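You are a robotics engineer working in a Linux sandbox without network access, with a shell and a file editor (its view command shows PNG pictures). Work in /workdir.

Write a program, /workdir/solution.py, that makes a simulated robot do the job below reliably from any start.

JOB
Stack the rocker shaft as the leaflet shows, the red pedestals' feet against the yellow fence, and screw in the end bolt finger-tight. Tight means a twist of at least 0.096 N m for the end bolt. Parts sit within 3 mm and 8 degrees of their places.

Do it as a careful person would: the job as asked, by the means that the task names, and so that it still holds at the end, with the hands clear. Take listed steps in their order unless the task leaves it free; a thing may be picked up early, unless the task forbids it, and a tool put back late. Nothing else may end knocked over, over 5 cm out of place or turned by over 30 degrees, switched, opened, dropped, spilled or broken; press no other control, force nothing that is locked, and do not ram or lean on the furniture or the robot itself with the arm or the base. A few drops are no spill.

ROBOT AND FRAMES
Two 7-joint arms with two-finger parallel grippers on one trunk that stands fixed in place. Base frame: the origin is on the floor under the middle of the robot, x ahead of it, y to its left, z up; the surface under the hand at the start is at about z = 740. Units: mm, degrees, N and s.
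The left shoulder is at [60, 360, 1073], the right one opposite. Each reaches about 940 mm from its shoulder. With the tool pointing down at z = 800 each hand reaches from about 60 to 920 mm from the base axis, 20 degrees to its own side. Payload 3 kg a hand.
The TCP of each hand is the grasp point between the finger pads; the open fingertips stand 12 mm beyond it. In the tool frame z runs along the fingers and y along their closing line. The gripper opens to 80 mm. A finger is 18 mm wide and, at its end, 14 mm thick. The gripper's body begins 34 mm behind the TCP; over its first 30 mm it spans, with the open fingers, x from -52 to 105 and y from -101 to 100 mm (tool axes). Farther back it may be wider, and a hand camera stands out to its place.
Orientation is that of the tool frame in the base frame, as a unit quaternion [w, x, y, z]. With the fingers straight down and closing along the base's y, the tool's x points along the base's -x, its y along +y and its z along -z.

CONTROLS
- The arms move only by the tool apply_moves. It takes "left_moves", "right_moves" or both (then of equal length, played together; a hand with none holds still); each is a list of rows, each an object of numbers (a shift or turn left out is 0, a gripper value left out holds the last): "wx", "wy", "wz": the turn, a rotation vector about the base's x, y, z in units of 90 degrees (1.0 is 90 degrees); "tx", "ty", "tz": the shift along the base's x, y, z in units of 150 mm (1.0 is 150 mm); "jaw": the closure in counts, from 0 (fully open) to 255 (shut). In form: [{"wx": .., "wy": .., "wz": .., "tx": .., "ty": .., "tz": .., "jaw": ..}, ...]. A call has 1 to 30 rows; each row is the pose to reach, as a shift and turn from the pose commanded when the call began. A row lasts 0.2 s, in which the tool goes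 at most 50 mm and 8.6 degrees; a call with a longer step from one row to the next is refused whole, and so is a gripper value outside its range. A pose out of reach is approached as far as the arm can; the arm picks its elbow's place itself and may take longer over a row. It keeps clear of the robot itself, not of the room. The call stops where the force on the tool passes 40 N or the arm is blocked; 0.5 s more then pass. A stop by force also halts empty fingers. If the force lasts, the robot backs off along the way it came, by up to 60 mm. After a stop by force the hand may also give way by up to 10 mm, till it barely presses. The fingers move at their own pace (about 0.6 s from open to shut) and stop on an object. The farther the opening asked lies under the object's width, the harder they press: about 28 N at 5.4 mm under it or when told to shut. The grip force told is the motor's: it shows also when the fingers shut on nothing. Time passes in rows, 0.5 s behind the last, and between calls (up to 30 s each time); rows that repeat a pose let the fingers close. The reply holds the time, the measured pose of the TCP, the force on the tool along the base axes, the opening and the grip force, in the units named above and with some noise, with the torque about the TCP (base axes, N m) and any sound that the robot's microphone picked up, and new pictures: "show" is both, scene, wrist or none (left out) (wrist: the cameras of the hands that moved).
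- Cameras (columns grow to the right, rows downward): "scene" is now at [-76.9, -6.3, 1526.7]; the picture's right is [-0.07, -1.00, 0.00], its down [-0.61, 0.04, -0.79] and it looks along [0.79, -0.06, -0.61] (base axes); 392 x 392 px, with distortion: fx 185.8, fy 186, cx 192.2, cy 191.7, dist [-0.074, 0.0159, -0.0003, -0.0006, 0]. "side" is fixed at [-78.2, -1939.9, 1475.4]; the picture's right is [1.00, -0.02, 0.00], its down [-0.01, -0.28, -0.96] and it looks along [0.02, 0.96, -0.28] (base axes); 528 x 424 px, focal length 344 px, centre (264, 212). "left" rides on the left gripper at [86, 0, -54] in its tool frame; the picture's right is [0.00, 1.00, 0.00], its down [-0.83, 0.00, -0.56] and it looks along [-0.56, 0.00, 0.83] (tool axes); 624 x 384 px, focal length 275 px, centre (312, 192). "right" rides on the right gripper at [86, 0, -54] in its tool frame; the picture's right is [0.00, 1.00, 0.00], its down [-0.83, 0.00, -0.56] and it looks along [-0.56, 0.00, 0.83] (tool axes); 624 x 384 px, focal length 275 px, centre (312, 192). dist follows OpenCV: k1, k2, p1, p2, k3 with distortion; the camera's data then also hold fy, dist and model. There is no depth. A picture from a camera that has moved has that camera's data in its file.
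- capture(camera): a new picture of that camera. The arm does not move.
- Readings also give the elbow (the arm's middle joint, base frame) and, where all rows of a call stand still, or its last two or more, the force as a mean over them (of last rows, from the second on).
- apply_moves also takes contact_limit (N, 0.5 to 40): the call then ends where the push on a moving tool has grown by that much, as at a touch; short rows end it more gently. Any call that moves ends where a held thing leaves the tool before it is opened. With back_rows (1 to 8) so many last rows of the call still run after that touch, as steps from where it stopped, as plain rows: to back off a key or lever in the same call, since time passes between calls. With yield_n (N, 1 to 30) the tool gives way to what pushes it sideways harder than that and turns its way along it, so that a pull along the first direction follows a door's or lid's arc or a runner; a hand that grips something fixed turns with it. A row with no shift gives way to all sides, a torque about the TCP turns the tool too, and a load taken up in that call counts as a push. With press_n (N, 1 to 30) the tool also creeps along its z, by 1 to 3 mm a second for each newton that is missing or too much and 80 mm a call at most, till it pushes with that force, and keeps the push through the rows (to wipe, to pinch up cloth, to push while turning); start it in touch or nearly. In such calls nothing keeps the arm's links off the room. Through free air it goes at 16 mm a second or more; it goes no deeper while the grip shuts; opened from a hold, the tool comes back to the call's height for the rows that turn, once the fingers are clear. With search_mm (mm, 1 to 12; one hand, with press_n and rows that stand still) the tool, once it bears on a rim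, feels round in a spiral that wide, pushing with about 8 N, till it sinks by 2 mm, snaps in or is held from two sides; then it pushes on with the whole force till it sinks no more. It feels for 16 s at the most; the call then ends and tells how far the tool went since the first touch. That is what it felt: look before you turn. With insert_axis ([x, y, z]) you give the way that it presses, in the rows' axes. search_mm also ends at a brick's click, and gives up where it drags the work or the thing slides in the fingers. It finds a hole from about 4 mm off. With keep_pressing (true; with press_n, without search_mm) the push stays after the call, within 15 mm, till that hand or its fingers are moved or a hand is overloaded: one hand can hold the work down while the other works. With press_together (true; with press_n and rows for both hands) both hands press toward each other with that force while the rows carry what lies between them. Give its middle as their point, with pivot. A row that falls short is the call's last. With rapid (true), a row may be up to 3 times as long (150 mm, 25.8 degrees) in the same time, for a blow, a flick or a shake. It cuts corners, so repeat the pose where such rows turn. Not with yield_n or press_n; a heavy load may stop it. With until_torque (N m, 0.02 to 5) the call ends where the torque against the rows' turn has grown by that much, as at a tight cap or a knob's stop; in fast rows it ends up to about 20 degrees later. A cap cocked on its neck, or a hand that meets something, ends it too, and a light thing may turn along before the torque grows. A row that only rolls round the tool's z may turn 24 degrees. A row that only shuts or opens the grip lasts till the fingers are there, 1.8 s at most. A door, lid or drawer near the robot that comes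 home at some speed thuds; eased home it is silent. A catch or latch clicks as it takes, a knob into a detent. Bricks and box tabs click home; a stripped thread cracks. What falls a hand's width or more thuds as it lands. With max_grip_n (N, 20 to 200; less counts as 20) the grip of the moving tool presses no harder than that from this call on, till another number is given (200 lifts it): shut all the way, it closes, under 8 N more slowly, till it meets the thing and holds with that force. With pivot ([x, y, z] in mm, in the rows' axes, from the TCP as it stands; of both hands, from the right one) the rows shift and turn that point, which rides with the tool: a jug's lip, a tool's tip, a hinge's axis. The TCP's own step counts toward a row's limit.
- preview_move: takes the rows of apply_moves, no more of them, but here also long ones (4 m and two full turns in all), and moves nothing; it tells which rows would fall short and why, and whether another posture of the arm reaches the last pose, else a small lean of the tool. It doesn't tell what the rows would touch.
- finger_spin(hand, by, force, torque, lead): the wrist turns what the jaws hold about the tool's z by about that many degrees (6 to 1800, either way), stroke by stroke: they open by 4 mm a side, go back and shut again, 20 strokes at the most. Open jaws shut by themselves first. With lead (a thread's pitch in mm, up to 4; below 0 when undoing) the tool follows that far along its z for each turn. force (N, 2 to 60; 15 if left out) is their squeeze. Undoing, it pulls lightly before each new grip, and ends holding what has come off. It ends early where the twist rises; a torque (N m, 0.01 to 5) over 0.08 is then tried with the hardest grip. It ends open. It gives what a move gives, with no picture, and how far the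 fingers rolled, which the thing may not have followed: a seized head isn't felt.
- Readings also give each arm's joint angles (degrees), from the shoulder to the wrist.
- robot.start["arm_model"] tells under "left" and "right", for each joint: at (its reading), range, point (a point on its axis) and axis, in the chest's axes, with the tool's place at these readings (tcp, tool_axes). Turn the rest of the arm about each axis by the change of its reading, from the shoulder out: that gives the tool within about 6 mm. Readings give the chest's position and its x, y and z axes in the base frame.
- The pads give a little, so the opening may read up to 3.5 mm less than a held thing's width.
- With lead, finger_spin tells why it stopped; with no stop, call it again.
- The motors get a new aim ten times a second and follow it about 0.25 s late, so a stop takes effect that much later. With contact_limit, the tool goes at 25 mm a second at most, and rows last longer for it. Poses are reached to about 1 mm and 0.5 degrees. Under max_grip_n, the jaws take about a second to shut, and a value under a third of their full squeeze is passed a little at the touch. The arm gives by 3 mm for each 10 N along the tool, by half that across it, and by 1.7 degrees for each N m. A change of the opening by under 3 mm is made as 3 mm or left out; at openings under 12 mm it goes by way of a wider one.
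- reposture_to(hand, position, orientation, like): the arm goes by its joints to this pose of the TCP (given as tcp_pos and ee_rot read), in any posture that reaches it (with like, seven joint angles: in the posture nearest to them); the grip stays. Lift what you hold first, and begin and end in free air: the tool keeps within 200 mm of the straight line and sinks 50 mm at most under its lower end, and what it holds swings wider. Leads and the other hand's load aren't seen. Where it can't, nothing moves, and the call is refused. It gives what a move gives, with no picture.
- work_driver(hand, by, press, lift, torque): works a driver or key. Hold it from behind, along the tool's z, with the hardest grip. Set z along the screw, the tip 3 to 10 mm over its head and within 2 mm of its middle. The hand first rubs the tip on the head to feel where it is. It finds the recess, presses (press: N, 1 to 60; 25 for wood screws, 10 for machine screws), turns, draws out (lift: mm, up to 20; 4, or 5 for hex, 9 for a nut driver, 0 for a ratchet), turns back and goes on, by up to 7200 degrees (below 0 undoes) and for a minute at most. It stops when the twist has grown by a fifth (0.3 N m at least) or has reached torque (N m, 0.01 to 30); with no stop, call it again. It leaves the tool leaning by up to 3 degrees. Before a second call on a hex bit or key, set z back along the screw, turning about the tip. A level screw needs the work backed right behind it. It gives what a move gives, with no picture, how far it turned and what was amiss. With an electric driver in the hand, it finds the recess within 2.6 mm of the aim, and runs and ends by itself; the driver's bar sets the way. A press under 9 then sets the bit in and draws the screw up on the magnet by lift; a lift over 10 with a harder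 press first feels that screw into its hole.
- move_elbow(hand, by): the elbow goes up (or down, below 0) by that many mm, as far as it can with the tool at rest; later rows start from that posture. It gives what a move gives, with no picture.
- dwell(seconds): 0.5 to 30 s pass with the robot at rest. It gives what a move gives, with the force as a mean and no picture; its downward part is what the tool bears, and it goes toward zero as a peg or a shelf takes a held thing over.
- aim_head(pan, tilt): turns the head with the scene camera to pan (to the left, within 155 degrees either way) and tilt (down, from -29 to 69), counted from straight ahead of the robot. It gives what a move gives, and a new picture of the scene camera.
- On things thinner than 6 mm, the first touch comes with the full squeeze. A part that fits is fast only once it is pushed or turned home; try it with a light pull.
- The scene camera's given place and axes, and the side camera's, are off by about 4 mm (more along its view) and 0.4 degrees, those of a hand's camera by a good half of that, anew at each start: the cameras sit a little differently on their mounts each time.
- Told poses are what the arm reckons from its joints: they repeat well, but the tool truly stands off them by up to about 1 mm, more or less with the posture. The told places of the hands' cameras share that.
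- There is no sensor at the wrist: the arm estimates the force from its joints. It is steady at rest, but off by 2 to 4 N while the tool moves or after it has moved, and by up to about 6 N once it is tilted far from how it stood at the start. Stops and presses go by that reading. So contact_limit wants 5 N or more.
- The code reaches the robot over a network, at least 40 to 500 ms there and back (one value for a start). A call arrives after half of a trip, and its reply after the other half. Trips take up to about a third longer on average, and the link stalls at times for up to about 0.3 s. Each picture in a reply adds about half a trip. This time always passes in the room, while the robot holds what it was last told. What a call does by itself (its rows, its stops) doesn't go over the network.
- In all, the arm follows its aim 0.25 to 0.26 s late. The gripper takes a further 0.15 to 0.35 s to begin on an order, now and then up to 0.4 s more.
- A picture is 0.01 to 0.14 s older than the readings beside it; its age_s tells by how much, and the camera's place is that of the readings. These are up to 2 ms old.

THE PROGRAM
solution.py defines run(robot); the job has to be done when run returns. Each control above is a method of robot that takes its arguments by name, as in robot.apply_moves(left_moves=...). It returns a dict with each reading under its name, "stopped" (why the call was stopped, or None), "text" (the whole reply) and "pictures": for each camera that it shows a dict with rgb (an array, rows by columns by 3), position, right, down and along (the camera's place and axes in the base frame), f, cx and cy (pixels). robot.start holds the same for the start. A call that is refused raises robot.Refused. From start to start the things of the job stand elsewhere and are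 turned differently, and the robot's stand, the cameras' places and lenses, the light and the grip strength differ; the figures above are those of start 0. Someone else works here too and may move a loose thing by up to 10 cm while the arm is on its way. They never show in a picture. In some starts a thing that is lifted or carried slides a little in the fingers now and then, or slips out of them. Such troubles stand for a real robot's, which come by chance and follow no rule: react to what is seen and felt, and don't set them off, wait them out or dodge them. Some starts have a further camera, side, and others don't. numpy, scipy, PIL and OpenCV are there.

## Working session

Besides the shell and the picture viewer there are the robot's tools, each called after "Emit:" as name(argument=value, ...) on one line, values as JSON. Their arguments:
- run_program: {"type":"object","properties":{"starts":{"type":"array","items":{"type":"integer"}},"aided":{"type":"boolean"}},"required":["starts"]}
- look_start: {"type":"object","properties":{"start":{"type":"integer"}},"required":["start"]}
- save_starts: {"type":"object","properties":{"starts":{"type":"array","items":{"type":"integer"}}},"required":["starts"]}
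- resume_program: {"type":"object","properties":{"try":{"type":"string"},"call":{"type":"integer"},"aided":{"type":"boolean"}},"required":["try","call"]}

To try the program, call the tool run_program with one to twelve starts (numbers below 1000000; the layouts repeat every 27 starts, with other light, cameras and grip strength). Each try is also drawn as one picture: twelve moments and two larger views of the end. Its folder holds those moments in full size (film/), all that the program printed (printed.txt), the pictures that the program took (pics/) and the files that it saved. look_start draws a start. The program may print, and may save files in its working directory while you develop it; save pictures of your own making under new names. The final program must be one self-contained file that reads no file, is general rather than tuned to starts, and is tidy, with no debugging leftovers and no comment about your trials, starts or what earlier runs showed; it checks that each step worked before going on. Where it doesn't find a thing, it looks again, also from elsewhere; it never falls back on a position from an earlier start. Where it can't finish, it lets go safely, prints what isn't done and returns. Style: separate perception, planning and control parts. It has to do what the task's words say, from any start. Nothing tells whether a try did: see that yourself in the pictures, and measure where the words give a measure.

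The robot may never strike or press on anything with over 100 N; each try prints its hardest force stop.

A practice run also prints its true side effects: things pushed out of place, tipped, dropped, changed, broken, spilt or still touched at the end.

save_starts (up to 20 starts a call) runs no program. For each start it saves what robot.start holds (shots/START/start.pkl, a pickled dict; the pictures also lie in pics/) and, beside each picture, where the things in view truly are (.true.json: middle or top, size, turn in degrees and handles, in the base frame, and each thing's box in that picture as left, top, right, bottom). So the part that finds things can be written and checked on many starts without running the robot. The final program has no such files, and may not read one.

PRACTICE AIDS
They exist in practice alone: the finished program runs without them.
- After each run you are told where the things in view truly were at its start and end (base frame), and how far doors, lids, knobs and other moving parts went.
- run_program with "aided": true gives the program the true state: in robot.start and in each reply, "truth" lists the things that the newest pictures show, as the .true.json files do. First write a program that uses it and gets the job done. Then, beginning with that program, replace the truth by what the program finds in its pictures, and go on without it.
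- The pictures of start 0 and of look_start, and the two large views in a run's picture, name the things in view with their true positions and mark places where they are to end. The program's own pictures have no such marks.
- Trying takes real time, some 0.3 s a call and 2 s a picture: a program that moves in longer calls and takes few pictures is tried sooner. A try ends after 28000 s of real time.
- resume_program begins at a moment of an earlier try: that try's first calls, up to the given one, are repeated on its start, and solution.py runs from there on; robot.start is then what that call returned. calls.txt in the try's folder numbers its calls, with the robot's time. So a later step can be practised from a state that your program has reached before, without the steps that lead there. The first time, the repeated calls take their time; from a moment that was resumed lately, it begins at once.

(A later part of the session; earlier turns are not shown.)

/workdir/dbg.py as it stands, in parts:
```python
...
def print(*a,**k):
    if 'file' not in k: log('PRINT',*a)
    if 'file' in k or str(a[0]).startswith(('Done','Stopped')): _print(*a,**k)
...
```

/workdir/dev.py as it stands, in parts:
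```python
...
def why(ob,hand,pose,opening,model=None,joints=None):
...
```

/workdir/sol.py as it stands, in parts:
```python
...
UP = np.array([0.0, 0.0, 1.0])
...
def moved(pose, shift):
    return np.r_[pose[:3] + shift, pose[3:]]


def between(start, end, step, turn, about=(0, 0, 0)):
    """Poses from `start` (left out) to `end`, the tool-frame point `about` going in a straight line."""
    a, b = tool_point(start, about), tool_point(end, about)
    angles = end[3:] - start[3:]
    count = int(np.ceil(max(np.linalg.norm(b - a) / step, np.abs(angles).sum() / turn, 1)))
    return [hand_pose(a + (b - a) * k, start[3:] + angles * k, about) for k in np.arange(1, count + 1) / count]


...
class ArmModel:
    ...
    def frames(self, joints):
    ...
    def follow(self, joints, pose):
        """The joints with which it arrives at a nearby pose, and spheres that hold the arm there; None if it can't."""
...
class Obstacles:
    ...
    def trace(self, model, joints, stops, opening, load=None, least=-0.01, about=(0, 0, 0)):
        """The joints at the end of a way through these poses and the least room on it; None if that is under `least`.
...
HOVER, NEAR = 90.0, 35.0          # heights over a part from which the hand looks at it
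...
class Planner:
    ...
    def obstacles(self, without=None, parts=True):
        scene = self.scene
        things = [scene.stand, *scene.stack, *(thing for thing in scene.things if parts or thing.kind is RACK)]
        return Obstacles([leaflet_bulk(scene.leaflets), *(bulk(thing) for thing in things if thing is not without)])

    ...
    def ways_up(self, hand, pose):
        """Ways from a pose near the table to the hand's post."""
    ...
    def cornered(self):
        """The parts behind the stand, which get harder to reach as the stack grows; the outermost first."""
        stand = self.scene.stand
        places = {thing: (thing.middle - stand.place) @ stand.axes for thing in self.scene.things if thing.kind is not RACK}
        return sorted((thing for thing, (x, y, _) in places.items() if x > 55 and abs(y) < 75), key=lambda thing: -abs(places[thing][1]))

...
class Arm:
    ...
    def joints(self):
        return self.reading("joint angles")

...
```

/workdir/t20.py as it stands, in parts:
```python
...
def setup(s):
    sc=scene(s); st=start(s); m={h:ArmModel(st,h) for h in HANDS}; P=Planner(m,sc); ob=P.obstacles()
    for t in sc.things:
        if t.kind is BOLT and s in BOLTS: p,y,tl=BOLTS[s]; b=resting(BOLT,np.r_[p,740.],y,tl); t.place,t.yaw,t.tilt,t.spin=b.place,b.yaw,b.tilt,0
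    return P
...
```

View /workdir/v/a.png

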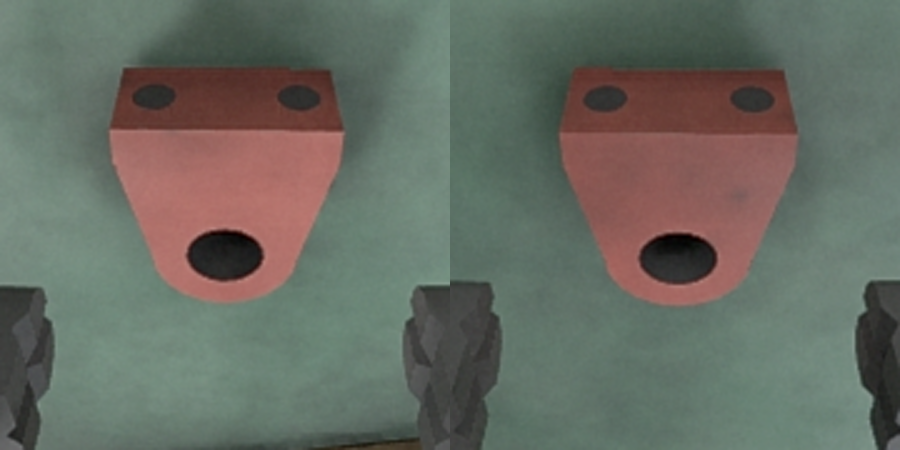

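```bash
cd /workdir && cat > t40.py <<'E'
from t20 import *
P=setup(24); sc=P.scene; h='right'; m=P.models[h]
t=[t for t in P.cornered()][-1]; print(t.kind.name,t.place)
ob=P.obstacles(t,parts=False)
pose=np.array([869.9,-23.1,807.9,134,19.4,-45]); hover=moved(pose,HOVER*UP)
for way in P.ways_up(h,hover):
    if ob.trace(m,P.joints[h],way[::-1],80,least=-5): break
way=way[::-1]+[pose]; print(np.array(way)); j=P.joints[h]
for p,q in zip(way,way[1:]):
    for x in between(p,q,25,15):
        r=m.follow(j,x); j=r[0]; tcp,ax,Pt,L=m.frames(j)
        J=np.vstack([np.cross(L,tcp-Pt).T/1000,L.T]); F=np.linalg.pinv(J.T)[:3]
        if x[0]>800: print(x.round(),j.round(),'gain %.1f'%np.linalg.norm(F,2),why(ob,h,x,80,m,j).split(' j')[0])
E
OMP_NUM_THREADS=1 python t40.py | cut -c1-200; ls runs/030_start24/film | head -20
```

```text
blue spring [853.  -56.5 740. ]
[[ 684.32  -50.27 1062.01  180.01  -34.2     0.  ]
 [ 869.9   -23.1  1062.    134.     19.4   -45.  ]
 [ 869.9   -23.1   897.9   134.     19.4   -45.  ]
 [ 869.9   -23.1   807.9   134.     19.4   -45.  ]]
[ 814.  -31. 1062.  148.    3.  -31.] [ -11.   53.   52.   67.  -22.   50. -120.] gain 10.4  arm0,8:99
[ 833.  -29. 1062.  143.    9.  -36.] [ -10.   58.   54.   61.  -19.   50. -122.] gain 12.0  arm0,8:99
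[ 851.  -26. 1062.  139.   14.  -40.] [  -9.   63.   55.   54.  -17.   50. -124.] gain 14.6  arm0,8:98
[ 870.  -23. 1062.  134.   19.  -45.] [  -6.   68.   58.   46.  -14.   50. -126.] gain 20.7  arm0,8:95
[ 870.  -23. 1039.  134.   19.  -45.] [  -7.   69.   57.   49.  -14.   47. -127.] gain 18.1  arm0,8:74
[ 870.  -23. 1015.  134.   19.  -45.] [  -8.   70.   57.   50.  -15.   45. -128.] gain 16.9  arm0,8:54
[870. -23. 992. 134.  19. -45.] [  -8.   72.   57.   51.  -15.   43. -129.] gain 16.2  arm0,8:35
[870. -23. 968. 134.  19. -45.] [  -8.   74.   57.   52.  -15.   42. -130.] gain 15.9 plug:1.6@[ 797.  -48. 1009.] arm0,8:19
[870. -23. 945. 134.  19. -45.] [  -8.   76.   56.   51.  -15.   40. -131.] gain 16.0 plug:-2.1@[797. -60. 997.] arm0,8:8
[870. -23. 921. 134.  19. -45.] [  -7.   78.   56.   51.  -15.   39. -133.] gain 16.4 plug:-2.1@[797. -60. 973.] arm0,8:5
[870. -23. 898. 134.  19. -45.] [  -6.   80.   56.   49.  -15.   39. -134.] gain 17.3 plug:-2.1@[797. -60. 950.] arm0,8:7
[870. -23. 875. 134.  19. -45.] [  -5.   82.   56.   48.  -15.   38. -135.] gain 18.9 plug:-1.5@[797. -60. 926.] arm0,8:6
[870. -23. 853. 134.  19. -45.] [  -4.   85.   56.   45.  -15.   38. -137.] gain 21.5 plug:-1.3@[797. -56. 902.] arm0,2:6
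[870. -23. 830. 134.  19. -45.] [  -2.   88.   56.   41.  -15.   38. -139.] gain 27.1 plug:-1.0@[797. -56. 878.] arm0,2:4
[870. -23. 808. 134.  19. -45.] [   1.   92.   56.   34.  -14.   40. -141.] gain 53.2 body:-0.9@[ 814. -100.  754.] plug:-0.4@[797. -56. 855.] arm0,2:1
00_0s.png
01_15s.png
02_32s.png
03_43s.png
04_88s.png
05_102s.png
06_108s.png
07_124s.png
08_173s.png
09_194s.png
10_245s.png
11_268s.png
```

```bash
cd /workdir; wc -l src/*.py; cat build.sh; cat dbg.py; cat ed.py
```

```text
   119 src/a_base.py
   152 src/b_parts.py
   211 src/c_view.py
    86 src/d_fit.py
   277 src/e_find.py
    64 src/e_look.py
   140 src/f_reach.py
   481 src/g_plan.py
    94 src/h_arm.py
   454 src/i_task.py
  2078 total
#!/bin/bash
cd /workdir; cat src/*.py "$@" > solution.py; cat src/*.py > sol.py

# ---------------- dev only: logging against truth ----------------
import pickle, time, os, traceback
np.set_printoptions(suppress=True,precision=1,linewidth=200)
cv2.setNumThreads(1)
G=dict(truth=[],t=0,n=0,k=0,reply=None)
def U_(a): return np.array([np.cos(np.radians(a)),np.sin(np.radians(a))])
def true_thing_(t):
    n=t['name']; c=np.array(t['centre'],float); y=t['yaw']
    K={'exhaust rocker':BLACK_ROCKER,'intake rocker':SILVER_ROCKER,'rocker pedestal':PEDESTAL,'oil feed banjo':BANJO,'spacer spring':SPRING,'copper ring':RING,'thrust washer':WASHER}.get(n,BOLT if 'bolt' in n else None)
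    if K is None: return None
    if n.endswith('rocker'): c[:2]+=-5*U_(y)+2.2*U_(y+90)
    if 'pedestal' in n: c[:2]-=8.5*U_(y+90)
    if 'banjo' in n: c[:2]+=7.5*U_(y+90)
    c[2]=t['foot_top_z'][0]
    return Thing(K,c,wrap(y+90),t['tilt'])
def near_(kind,place):
    c=[t for t in map(true_thing_,G['truth']) if t and t.kind is kind]
    return min(c,key=lambda t:np.linalg.norm(t.place-place)) if c else None
LOG=open('log.txt','w')
def log(*a): print(f"[{G['n']} {G['t']:.0f}]",*a,file=LOG,flush=True)
_print=print
def print(*a,**k):
    if 'file' not in k: log('PRINT',*a)
    if 'file' in k or str(a[0]).startswith(('Done','Stopped')): _print(*a,**k)
class Spy:
    def __init__(s,r): s.r=r; s.start=r.start; s.Refused=r.Refused
    def __getattr__(s,n):
        f=getattr(s.r,n)
        def g(**k):
            r=f(**k); G['n']+=1; G['t']=r.get('t',G['t']); G['reply']=r
            if r.get('truth') and r.get('pictures'): G['truth']=r['truth']
            h=k.get('hand') or ('left' if 'left_moves' in k else 'right')
            if r.get('stopped'): log('  stop',n,k.get('contact_limit'),np.array(r[h+'_tcp_pos']),np.array(r[h+'_wrist_force']),r[h+'_grip_width'],r['stopped'][:100])
            snd=[l for l in r['text'].split('\n') if 'sound' in l or 'heard' in l]
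            if snd: log('  ',snd)
            return r
        return g
_vi=View.__init__
def vi(self,reply,hand,me):
    _vi(self,reply,hand,me); self.raw=(dict({k:v for k,v in reply.items() if k not in('text','pictures')},pictures={hand:dict(reply['pictures'][hand])}),hand,me)
View.__init__=vi
def keep_(tag,views,thing,extra=None):
    G['k']+=1; pickle.dump(([v.raw for v in views],(thing.kind.name,thing.place,thing.yaw,thing.tilt,thing.spin),extra),open(f"{G['k']:03d}_{tag}.pkl",'wb')); return G['k']
def sc_(views,f): return match_thing(views,f,np.zeros((1,3)))[1] if f else 0
_ot=on_table
def on_table(views,thing):
    k=keep_('table',views,thing); f=_ot(views,thing); t=near_(thing.kind,(f or thing).place)
    log(f'  table#{k}',thing.kind.name,len(views),'s%.2f'%sc_(views,f),f and (f.place,round(f.yaw),f.tilt),'moved',f and f.place-thing.place,'err',f and t and (f.place-t.place,round(wrap(f.yaw-t.yaw),1),t.tilt)); return f
_ih=in_hand
def in_hand(g,view,e):
    k=keep_('hand',[g,view],e,(view.tcp,view.axes)); f=_ih(g,view,e); r,h,_=view.raw; t=near_(e.kind,np.array(r[h+'_tcp_pos']))
    log(f'  hand#{k}','s%.2f'%sc_([view],f),e.kind.name,f and (f.middle-e.middle,round(f.yaw,1),round(f.tilt,1)),'w',view.opening,'true tilt',t and t.tilt); return f
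_os=on_shaft
def on_shaft(view,e):
    k=keep_('shaft',[view],e); f=_os(view,e); t=near_(e.kind,e.place)
    log(f'  shaft#{k}',e.kind.name,'s%.2f'%sc_([view],f),f and (f.place-e.place,round(f.yaw-e.yaw,1)),'true',t and (t.place-e.place,round(t.yaw,1),t.tilt)); return f
_na=Planner.next_action
def na(self,kind):
    t0=time.process_time(); a=_na(self,kind)
    log('ACTION',len(self.scene.stack),kind.name,a and (a.purpose,a.hand,a.thing.kind.name,a.pose,'room %.0f'%a.room,'open %.0f'%a.hold.opening,a.target and (a.target.place,a.target.tilt)),'%.0fs'%(time.process_time()-t0)); return a
Planner.next_action=na
_mt=Job.map_table
def mt(self,views):
    ok=_mt(self,views); s=self.scene; k=keep_('survey',views,s.stand,len(s.stack))
    log(f'SURVEY#{k}',ok,len(s.things),s.stand.place,round(s.stand.yaw,1),s.shaft_ends,[(t.kind.name,t.place,t.tilt) for t in s.things if t.tilt or t.kind is BOLT]); return ok
Job.map_table=mt
_run=run
def run(robot):
    try: _run(Spy(robot))
    except Exception: log(traceback.format_exc()); raise
    import resource; u=resource.getrusage(resource.RUSAGE_SELF); log('cpu',u.ru_utime,'rss',u.ru_maxrss//1024)
def sub(p,*pairs):
    p='/workdir/src/'+p; s=open(p).read()
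    for a,b in pairs:
        assert s.count(a)==1,(p,a,s.count(a)); s=s.replace(a,b)
    open(p,'w').write(s)
def cut(p,a,b,new):
    p='/workdir/src/'+p; s=open(p).read(); i=s.index(a); j=s.index(b,i) if b else len(s)
    open(p,'w').write(s[:i]+new+s[j:])
```

```bash
cd /workdir; cat src/g_plan.py
```

```text
# ======================================================================================================
# Planning: holds
# ======================================================================================================

MIDDLE_YAW = {"left": -72.0, "right": 72.0}  # of what each wrist can turn


@dataclass(frozen=True, eq=False)
class Hold:
    """How a hand meets a part: this point of the part's frame lies at this point of the tool's frame."""
    point: tuple
    at: tuple
    width: float          # of the part between the pads
    turn: float = 180.0   # the hand's yaw less the part's
    pitch: float = 0.0    # the hand's, when the part is upright
    roll: float = 0.0
    opening: float = 80.0

    def pose(self, thing, near_yaw):
        yaw = near_yaw + wrap(thing.yaw + self.turn - near_yaw)
        return hand_pose(thing.world(self.point), (yaw, self.pitch - self.lean(thing), self.roll), self.at)

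    def lean(self, thing):
        return np.cos(np.radians(self.turn)) * thing.tilt

    def part(self, kind, pose):
        """The part that a hand at this pose, with the hold's own pitch, has in its fingers."""
        spin = 180 - self.turn
        return Thing(kind, tool_point(pose, self.at) - rot_z(pose[3] - self.turn) @ self.point, pose[3] - 180, 0, spin)

    def as_found(self, thing, pose, width):
        """The hold in which a hand at this pose truly has its part."""
        at = (thing.world(self.point) - pose[:3]) @ tool_axes(*pose[3:])
        return replace(self, at=at, width=width, turn=pose[3] - thing.yaw - thing.spin, pitch=self.pitch - thing.tilt)

    def is_like(self, other, kind):
        """Whether it is as good as the other hold.  The bolt has to lie on the axis about which the wrist spins."""
        if kind is BOLT:
            return np.hypot(*self.at[:2]) < 1.5 and self.at[2] < 13 and abs(self.pitch) < 5
        slid = np.linalg.norm(np.subtract(self.at, other.at))
        return slid < 4.5 and abs(wrap(self.turn - other.turn)) < 12 and abs(self.pitch - other.pitch) < 15

    def turned(self, thing, turn, pitch, **changes):
        """This hold with the hand at that pitch as the thing lies now."""
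        hold = replace(self, turn=turn, **changes)
        return replace(hold, pitch=pitch + hold.lean(thing))


def around(middles, offsets):
    return tuple(middle + offset for offset in offsets for middle in middles)


ANY_TURN = tuple(range(0, 360, 15))
ROCKER_GRIPS = ((Hold((4, -5, 7), (0, 0, 6.5), 68.1), (180, 0)),
                (Hold((0, 0, 7), (0, 0, 6.5), 24.4), around((90, 270), (0, -15, 15))))
# For each kind its grips with the turns that suit them.  The first one takes a part down the shaft.
GRIPS = {
    BLACK_ROCKER: ROCKER_GRIPS,
    SILVER_ROCKER: ROCKER_GRIPS,
    PEDESTAL: ((Hold((25.5, 0, 8.5), (7.5, 0, 9.5), 37.3), (180,)),
               (Hold((22, 0, 9), (0, 0, 6.5), 37.3), (0, 180)),
               (Hold((8.5, 0, 9), (0, 0, 6.5), 42.5), (90, 270))),
    BANJO: ((Hold((0, 0, 5), (0, 0, 8.5), 25.8), around((180, 0), (0, -20, 20, -40, 40))),),
    SPRING: ((Hold((0, 0, 10), (0, 0, 5), 20.2), ANY_TURN),),
    RING: ((Hold((0, 0, 2.5), (0, 0, 5.5), 21.6), ANY_TURN),),
    WASHER: ((Hold((0, 0, 2), (0, 0, 9), 26.5), ANY_TURN),),
    BOLT: ((Hold((0, 0, 17), (0, 0, 9), 17.5), tuple(range(30, 360, 60))),),
}
SHAFT_PITCHES, CARRY_PITCHES = (0, -15), (0, -12, 10, -24, 20, -35, -44)
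PITCH_RANGE = (-43, 26)  # of a hand whose fingers are down on the table
MOST_TURN = 77           # of a part that is picked up there, and let go of a little higher
MOST_FALL = 20.0         # by how much higher
# How a part on the shaft is turned straight: two fingertips push a rocker square, or pinch the banjo's nipple.
ROCKER_SQUARING = Hold((-10.4, -2.5, 7), (0, 0, 10), 34, 193.5, opening=34)
SQUARING = {BLACK_ROCKER: ROCKER_SQUARING, SILVER_ROCKER: ROCKER_SQUARING, BANJO: Hold((-15.5, 0, 7), (0, 0, 12), 0, opening=60)}


def shaft_grips(thing):
    """The grips, turns and pitches with which a thing can go straight to its place in the stack."""
    grip, turns = GRIPS[thing.kind][0]
    if thing.leaning:
        yield grip, 0, -thing.tilt
    elif thing.upright:
        for pitch in SHAFT_PITCHES[:1 if thing.kind is BOLT else None]:
            yield from ((grip, turn, pitch) for turn in (turns if thing.kind.round or thing.kind is BOLT else turns[:1]))


def righting(thing):
    """The next tilt toward upright at which a thing comes to rest, and the nearest to it that one turn of the hand gives."""
    rest = max([0, *(tilt for tilt, spin in thing.kind.falls if abs(spin - thing.spin) < 45 and tilt < thing.tilt - 30)])
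    return rest, max(rest, thing.tilt - MOST_TURN + 10 * (rest == 0))


def ways_to_leave(thing):
    """The pairs of such tilts with which a thing may be put down: nearer to upright, or else as it lay."""
    return dict.fromkeys([righting(thing), (thing.tilt, thing.tilt)])


def carry_grips(thing, tilt):
    """The grips, turns and pitches with which a thing can be let go of elsewhere at this tilt."""
    if thing.upright:
        for pitch, (grip, turns) in product(CARRY_PITCHES, GRIPS[thing.kind]):
            yield from ((grip, turn, pitch) for turn in turns)
        return
    across = (rot_z(-thing.spin) @ [0, 1, 0])
    low, high = np.sort(thing.kind.corners @ across)[[0, -1]]
    middle = thing.kind.cloud.mean(0) * [1, 1, 0] + thing.kind.height / 2 * UP
    grip = Hold(middle + ((low + high) / 2 - middle @ across) * across, (0, 0, 6), high - low - 1)
    spare = max(0, np.ptp(PITCH_RANGE) - (thing.tilt - tilt))
    for share in (0.5, 0.1, 0.9, 0.3, 0.7) if spare else (0,):
        yield grip, 0, PITCH_RANGE[0] + share * spare
        yield grip, 180, PITCH_RANGE[1] - share * spare


def clear_of_floor(hand, hold, thing):
    """The hold, taken nearer to the fingertips if they would else touch what the thing lies on."""
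    pose = hold.pose(thing, 0)
    lift = max(0, min(thing.floor, TABLE + RACK_TOP) + hand_depths(hand, pose, hold.opening)[:6].max() - pose[2])
    return replace(hold, at=hold.at - lift * tool_axes(*pose[3:])[2])


def pressing_points(thing, way):
    """Points of the thing's frame where a fingertip can press on it to drag it that way, the handiest first."""
    way = np.asarray(way, float)
    if not thing.upright:
        return [(np.r_[thing.middle[:2], thing.world(thing.kind.corners)[:, 2].max()] - thing.place) @ thing.axes]
    if thing.kind is SPRING:  # it would tip over unless it is held down by its trailing rim
        return [-8.5 * way @ thing.axes + thing.kind.height * UP]
    points = []
    for outline, _, top in thing.kind.slabs[-1 if thing.kind is BOLT else 0:]:
        outward = outline - outline.mean(0)
        inset = outline - 4.5 * outward / np.linalg.norm(outward, axis=1, keepdims=True)
        points.append(np.c_[inset, np.full(len(inset), top)])
    points = np.vstack(points)
    best = [np.argmax(thing.world(points) @ rot_z(angle) @ way) for angle in (0, -50, 50)]
    return list(points[list(dict.fromkeys(best))])


def pressing_hold(thing, point, yaw, pitch, roll, opening):
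    """The hold in which the lowest corner of the fingers is on that point of the thing."""
    opening = np.clip(opening, 0, 80)
    corners = grid([-8.5, 8.5], [-opening / 2 - 14.5, opening / 2 + 14.5], [11])
    corner = corners[(corners @ tool_axes(yaw, pitch, roll)[2]).argmin()]
    return Hold(point, corner, 0, roll=roll, opening=opening).turned(thing, yaw - thing.yaw, pitch)


# ======================================================================================================
# Planning: actions
# ======================================================================================================

TRANSIT = TABLE + SHAFT_TOP + 40  # a TCP this high takes the hand and its load over everything
HOVER, NEAR = 90.0, 35.0          # heights over a part from which the hand looks at it
POSTURE = np.array([-10.0, 18, 46, 110, -55, 38, -112])  # at the post: the elbow out, so that the wrist can swing low
ABOVE = 9.0                       # the height over the shaft's end from which a part is fed on
SQUEEZE = -5.0                    # the room that a slow hand may make do with, if there is no other way


@dataclass
class Action:
    """A hand's visit to a part, to stack it, to carry it off or to drag it off."""
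    purpose: str
    hand: str
    thing: Thing
    hold: Hold
    way: list             # from the hand's post to above the part
    room: float           # the least on that way
    pose: np.ndarray      # at the part
    joints: np.ndarray    # at the part
    target: Thing = None  # where the part ends, if on the table
    onward: list = None   # from the part to its target


@dataclass
class Threading:
    """The poses that take a held part onto the shaft and down to its seat."""
    target: Thing
    above: np.ndarray
    on: np.ndarray
    swing: list
    release: np.ndarray
    away: np.ndarray


class Planner:
    def __init__(self, models, scene):
        self.models, self.scene = models, scene
        self.postures = {hand: (models[hand].follow(POSTURE, self.post(hand)) or [POSTURE])[0] for hand in HANDS}
        self.joints = dict(self.postures)  # of each arm as it last stood at its post

    def post(self, hand):
        """Where a hand starts and ends each action: before the shaft's end, its camera looking straight down."""
        stand = self.scene.stand
        return np.r_[stand.world([-75, 0, TRANSIT - TABLE]), stand.yaw - 180 * SIDE[hand], -CAMERA_TILT, 0]

    def obstacles(self, without=None, parts=True):
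        scene = self.scene
        things = [scene.stand, *scene.stack, *(thing for thing in scene.things if parts or thing.kind is RACK)]
        return Obstacles([leaflet_bulk(scene.leaflets), *(bulk(thing) for thing in things if thing is not without)])

    def hands_for(self, thing):
        return sorted(HANDS, key=lambda hand: np.linalg.norm(self.models[hand].shoulder - thing.place))

    # ---- ways ----

    def ways_up(self, hand, pose):
        """Ways from a pose near the table to the hand's post."""
        inward = unit((self.models[hand].shoulder - pose[:3]) * [1, 1, 0])
        backward = -tool_axes(*pose[3:])[:, 2] * [1, 1, 0]
        hub = np.array([520, 220 * SIDE[hand], TRANSIT, pose[3], 0, 0])
        for shift in (0 * inward, 250 * backward, 70 * inward, 120 * np.array([0, SIDE[hand], 0]), 140 * inward):
            top = at_height(moved(pose, shift), max(TRANSIT, pose[2]))
            yield [pose, top, self.post(hand)]
            yield [pose, top, hub, self.post(hand)]

    def way_home(self, hand, joints, pose, opening):
        """The roomiest way to the post from wherever the hand is, and its room."""
        obstacles, best = self.obstacles(), ([at_height(pose, max(TRANSIT, pose[2])), self.post(hand)], -AMPLE)
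        for first in (pose, moved(pose, NEAR * UP), moved(pose, HOVER * UP), moved(pose, -60 * tool_axes(*pose[3:])[:, 2])):
            start = obstacles.trace(self.models[hand], joints, [pose, first], opening, least=SQUEEZE)
            for way in self.ways_up(hand, first) if start else ():
                traced = obstacles.trace(self.models[hand], start[0], way, opening, least=best[1] + 2)
                if traced:
                    best = way, min(traced[1], start[1])
                if best[1] > AMPLE / 2:
                    return best
        return best

    def visit(self, purpose, hand, thing, hold, obstacles, least=-0.01):
        """The action that brings the hand to this hold, or None if there is no way."""
        model, pose = self.models[hand], hold.pose(thing, MIDDLE_YAW[hand])
        if model.stretched(pose)[0] < 0 or obstacles.hand_room(hand, pose, hold.opening) < least:
            return None
        hover = moved(pose, HOVER * UP)
        load = None if purpose == "drag" else (bulk(thing) - pose[:3]) @ tool_axes(*pose[3:])
        for way in self.ways_up(hand, hover):
            above = obstacles.trace(model, self.joints[hand], way[::-1], hold.opening, load, least)
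            if above:
                down = obstacles.trace(model, above[0], [hover, pose], hold.opening, least=least)
                return down and Action(purpose, hand, thing, hold, way[::-1], above[1], pose, down[0])
        return None

    def room_at(self, action, pose, joints, start):
        """The room on an action's last stretch, if it goes from `start` to this pose; None if there is too little."""
        obstacles, model = self.obstacles(action.thing), self.models[action.hand]
        traced = obstacles.trace(model, joints, [start, moved(pose, 22 * UP), pose], action.hold.opening,
                                 least=(SQUEEZE if action.purpose == "drag" else 0) - 1)
        return traced and traced[1]

    def gripping(self, purpose, thing, grips, obstacles):
        """The actions that take a thing with one of these grips, roughly the safest first."""
        holds = []
        for hand, (rank, (grip, turn, pitch)), margin in product(self.hands_for(thing), enumerate(grips), (14, 7)):
            hold = grip.turned(thing, turn, pitch, opening=min(80, grip.width + margin))
            hold = clear_of_floor(hand, hold, thing)
            pose = hold.pose(thing, MIDDLE_YAW[hand])
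            reach = self.models[hand].stretched(pose)[0]
            if reach > 0 and hold.at[2] < 11.6 and obstacles.hand_room(hand, pose, hold.opening) > -0.01:
                room = obstacles.hand_room(hand, moved(pose, 6 * UP), hold.opening)
                awkward = abs(pose[3] - 1.7 * MIDDLE_YAW[hand]) / 40 + max(0, 60 - reach) / 10
                holds.append((abs(pitch) / 4 - min(room, 6) - margin / 2 + awkward + rank / 100, hand, hold))
        for _, hand, hold in sorted(holds, key=lambda entry: entry[0])[:30]:
            action = self.visit(purpose, hand, thing, hold, obstacles)
            if action:
                yield action

    # ---- stacking ----

    def threading(self, hand, kind, hold):
        """How a part in this hold goes from the hand's post to its seat; None if it can't."""
        scene, model, end = self.scene, self.models[hand], self.scene.shaft_ends[hand]
        obstacles, post = self.obstacles(), self.post(hand)
        bottom = end[2] - 2.5 if kind is BOLT else scene.seat + end[2] - TABLE - SHAFT_TOP
        # The last two are taken from the side, where no rocker arm lies under the fingers.
        facing = post[3] + 90 * SIDE[hand] * (kind in (WASHER, BOLT))
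        yaw = facing - hold.turn if kind.round or kind is BOLT else scene.stand.yaw
        target = Thing(kind, np.r_[end[:2], bottom], yaw)
        seated = hold.pose(target, facing)

        def pose(rise, pitch=hold.pitch):
            return hand_pose(target.world(hold.point) + rise * UP, (seated[3], pitch, 0), hold.at)

        def clear(pose, away):
            return min(obstacles.hand_room(hand, *state) for state in product((pose, moved(pose, away / 3)), (hold.width, hold.opening))) >= 0

        top = end[2] - bottom
        swung, backward = -84 if kind is PEDESTAL else -75, rot_z(seated[3]) @ [60, 0, 15]
        for pitch, away, most in ((hold.pitch, 40 * UP, 11), (swung, backward, 50)):
            for fall in np.arange(0.5, min(most, max(top - 2, 1)), 1.2):
                release = pose(fall, pitch)
                if not clear(release, away):
                    continue
                depth = max(top - min(9.5 + kind.height, 17 + kind.height / 2), fall)
                swing = [] if pitch == hold.pitch else [pose(depth, pitch - 4), pose(depth, pitch)]
                plan = Threading(target, pose(top + ABOVE), pose(depth), swing, release, moved(release, away))
                stops = [post, at_height(plan.above, TRANSIT), plan.on, *swing[1:], release]
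                down = obstacles.trace(model, self.joints[hand], stops, hold.width, about=hold.at)
                if down and obstacles.trace(model, down[0], [release, plan.away, post], hold.opening):
                    return plan
                if not obstacles.trace(model, self.joints[hand], stops[:-1], hold.width, about=hold.at):
                    break
        return None

    def squaring(self, hand, thing):
        """The poses from which, and at which, the fingertips turn a stacked part straight; None if they can't."""
        hold, obstacles, post = SQUARING[thing.kind], self.obstacles(thing), self.post(hand)
        thing = replace(thing, place=np.r_[self.scene.shaft_ends[hand][:2], thing.place[2]])
        for pitch, rise in product((-82, -75, -68), range(0, 10, 2)):
            pose = moved(replace(hold, pitch=pitch).pose(thing, post[3]), rise * UP)
            ready = moved(pose, rot_z(pose[3]) @ [45, 0, 10])
            if obstacles.hand_room(hand, pose, hold.opening) >= 0 and \
                    obstacles.trace(self.models[hand], self.joints[hand], [post, ready, pose], hold.opening):
                return ready, pose
        return None

    def stacking(self, thing, obstacles):
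        """An action that takes this part straight to the shaft, or None."""
        known = {}
        for action in self.gripping("stack", thing, list(shaft_grips(thing)), obstacles):
            key = action.hand, action.hold.pitch
            if key not in known:
                known[key] = self.threading(action.hand, thing.kind, action.hold)
            if known[key]:
                return action
        return None

    # ---- making room ----

    def free_spots(self, hand, thing):
        """Places on the table with room all round, those handy for this hand first."""
        spots = self.scene.spots
        spots = spots[spots[:, 0] < self.scene.stand.place[0] - 90]
        room = self.obstacles(thing).tree.query(spots)[0]
        cost = np.linalg.norm(spots[:, :2] - [510, 170 * SIDE[hand]], axis=1) + 8 * np.maximum(75 - room, 0)
        chosen = []
        for spot in spots[np.argsort(cost)]:
            if len(chosen) < 3 and all(np.linalg.norm(spot - other) > 90 for other in chosen):
                chosen.append(spot)
        return chosen

    def handy(self, thing, obstacles):
        """Whether a part that lies so could be stacked at once, or else be turned toward upright."""
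        if any(shaft_grips(thing)):
            return bool(self.stacking(thing, obstacles))
        return any(self.gripping("carry", thing, list(carry_grips(thing, righting(thing)[1])), obstacles))

    def setting_down(self, hand, thing, hold, tilts, joints, starts, obstacles):
        """Where a held thing can be put so that it is easy to take again, and the way there from one of the starts.

        `tilts` tells how it is to come to rest, and how it is to be let go of."""
        model, around_it = self.models[hand], self.obstacles(thing)
        yaws = sorted(range(0, 360, 45), key=lambda yaw: abs(wrap(yaw + hold.turn - starts[0][0][3])))
        for spot, yaw in product(self.free_spots(hand, thing), yaws):
            target, let_go = (resting(thing.kind, spot, yaw, tilt, thing.spin) for tilt in tilts)
            pose = hold.pose(let_go, MIDDLE_YAW[hand])
            fall = max(0.5, TABLE + hand_depths(hand, pose, hold.opening).max() - pose[2])
            pose = moved(pose, fall * UP)
            hover = moved(pose, HOVER * UP)
            load = (bulk(let_go) - pose[:3]) @ tool_axes(*pose[3:])
            if fall > MOST_FALL or around_it.hand_room(hand, pose, hold.opening) < -0.01:
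                continue
            for start, top in product(starts, (hover, at_height(hover, TRANSIT))):
                over = obstacles.trace(model, joints, [*start, top, hover], hold.width, load)
                if over and around_it.trace(model, over[0], [hover, pose], hold.opening):
                    if self.handy(target, around_it):
                        return target, [*start, top, hover, pose]
                    break
        return None

    def putting_aside(self, hand, thing, hold):
        """The same for a hand at its post."""
        places = (self.setting_down(hand, thing, hold, tilts, self.joints[hand], [[self.post(hand)]], self.obstacles())
                  for tilts in ways_to_leave(thing))
        return next(filter(None, places), None)

    def carrying(self, thing, obstacles):
        """Actions that carry a part to a free place.  Those that turn a fallen one toward upright come first."""
        for tilts, turn in product(ways_to_leave(thing), (0, 90, 45, 90) if thing.on_its_head else (0,)):
            thing.yaw += turn  # on its head the bolt is round, so it can be tipped to any side
            for action in islice(self.gripping("carry", thing, list(carry_grips(thing, tilts[1])), obstacles), 6):
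                joints = self.models[action.hand].follow(action.joints, action.way[-1])
                starts = [action.way[:-2:-1], action.way[:-3:-1], action.way[:0:-1]]
                found = joints and self.setting_down(action.hand, thing, action.hold, tilts, joints[0], starts, obstacles)
                if found:
                    yield replace(action, target=found[0], onward=found[1])

    def pressing(self, hand, thing, obstacles):
        """Holds in which a fingertip is on a part, found by a search for the roomiest pose; with their room."""
        model = self.models[hand]

        def room(point, values):
            hold = pressing_hold(thing, point, *values)
            pose = hold.pose(thing, MIDDLE_YAW[hand])
            reach, spheres = model.stretched(pose)
            return min(2 * reach - 2, obstacles.hand_room(hand, pose, hold.opening) if reach > -40 else 0, obstacles.arm_room(hand, *spheres))

        def cost(values, point):
            return -min(room(point, values), 10) + np.abs(values[1:3]).sum() / 50 + max(0, abs(values[0] - MIDDLE_YAW[hand]) - 165)

        def improved(values, point, step, count):
            simplex = values + np.r_[np.zeros((1, 4)), step * np.eye(4)]
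            best = minimize(cost, values, (point,), "Nelder-Mead", options=dict(initial_simplex=simplex, maxfev=count))
            return best.fun, best.x, point

        angles = grid(MIDDLE_YAW[hand] + span(160, 20), np.arange(-55, 35, 14), span(48, 12) + 3, [0, 80])
        trials = [(cost(values, point), values, point) for point in pressing_points(thing, [0, SIDE[hand], 0]) for values in angles]
        for keep, step, count in ((40, 7, 40), (8, 5, 120), (5, 3, 100)):
            unlike = []
            for _, values, point in sorted(trials, key=lambda trial: trial[0]):
                if len(unlike) < keep and all(np.abs(values - other).max() > 21 for other, _ in unlike):
                    unlike.append((values, point))
            trials = [improved(*start, step, count) for start in unlike]
        return [(room(point, values), hand, pressing_hold(thing, point, *values)) for _, values, point in trials]

    def dragging(self, thing, obstacles):
        """Actions that drag a part out of a corner where the fingers can't close on it."""
        hands = HANDS if thing.floor == TABLE else ()
        holds = [entry for hand in hands for entry in self.pressing(hand, thing, obstacles) if entry[0] > SQUEEZE]
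        shifts = sorted(grid([0, -25, -50, -80, 20], [150, 120, 90, 60, 35], [0]), key=lambda shift: 0.6 * shift[0] - shift[1])
        cloud = bulk(thing)
        for room, hand, hold in sorted(holds, key=lambda entry: -entry[0]):
            least = max(min(room - 3, 0), SQUEEZE)
            action = self.visit("drag", hand, thing, hold, obstacles, least)
            for shift in np.multiply(shifts, [1, SIDE[hand], 0]) if action else ():
                onward = [action.pose, moved(action.pose, shift), moved(action.pose, shift + NEAR * UP)]
                gap = min(obstacles.distance(cloud + share * shift) for share in np.linspace(0.05, 1, 20))
                if gap > min(3, obstacles.distance(cloud) - 1) and obstacles.trace(self.models[hand], action.joints, onward, hold.opening, least=least):
                    yield replace(action, target=replace(thing, place=thing.place + shift), onward=onward)
                    break

    def in_the_way(self, action):
        """The loose parts that the hand, or the part that it drags, would touch."""
        hand, hold, thing = action.hand, action.hold, action.thing
        stops = [action.way[-1], *(action.onward if action.purpose == "drag" else [action.pose])]
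        shift = action.target.place - thing.place if action.purpose == "drag" else 0
        swept = np.vstack([bulk(thing) + share * shift for share in np.linspace(0, 1, 20)])
        found = []
        for other in self.scene.things:
            if other is not thing and other.kind is not RACK:
                alone = Obstacles([bulk(other)])
                if alone.distance(swept) < 3 * (action.purpose == "drag") or \
                        not alone.trace(self.models[hand], action.joints, [action.pose, *stops], hold.opening, least=SQUEEZE * 0.2):
                    found.append(other)
        return found

    def freeing(self, thing, waiting=()):
        """The next action that helps to get this part into the open: on the part itself or on one in its way."""
        action = next(self.carrying(thing, self.obstacles(thing)), None)
        if action:
            return action
        fixed, options = self.obstacles(thing, parts=False), []
        for action in chain(islice(self.carrying(thing, fixed), 2), islice(self.dragging(thing, fixed), 4)):
            blockers = self.in_the_way(action)
            if not blockers:
                return action
            options.append(blockers)
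            if action.purpose == "carry" and not waiting:
                break
        for blocker in dict.fromkeys(chain(*sorted(options, key=len))):
            action = blocker not in waiting and len(waiting) < 3 and self.freeing(blocker, (*waiting, thing))
            if action:
                return action
        return None

    def cornered(self):
        """The parts behind the stand, which get harder to reach as the stack grows; the outermost first."""
        stand = self.scene.stand
        places = {thing: (thing.middle - stand.place) @ stand.axes for thing in self.scene.things if thing.kind is not RACK}
        return sorted((thing for thing, (x, y, _) in places.items() if x > 55 and abs(y) < 75), key=lambda thing: -abs(places[thing][1]))

    def next_action(self, kind):
        """What to do next so that a part of this kind gets onto the shaft; None if nothing helps."""
        for thing in self.cornered() if not self.scene.stack else ():
            action = self.freeing(thing)
            if action:
                return action
        # Parts at the front go first: they are in the way of the hand while the stack is low.
        things = sorted((thing for thing in self.scene.things if thing.kind is kind),
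                        key=lambda thing: np.linalg.norm(thing.place - self.scene.stand.world([-150, 0, 0])))
        actions = chain((self.stacking(thing, self.obstacles(thing)) for thing in things), map(self.freeing, things))
        return next(filter(None, actions), None)
```

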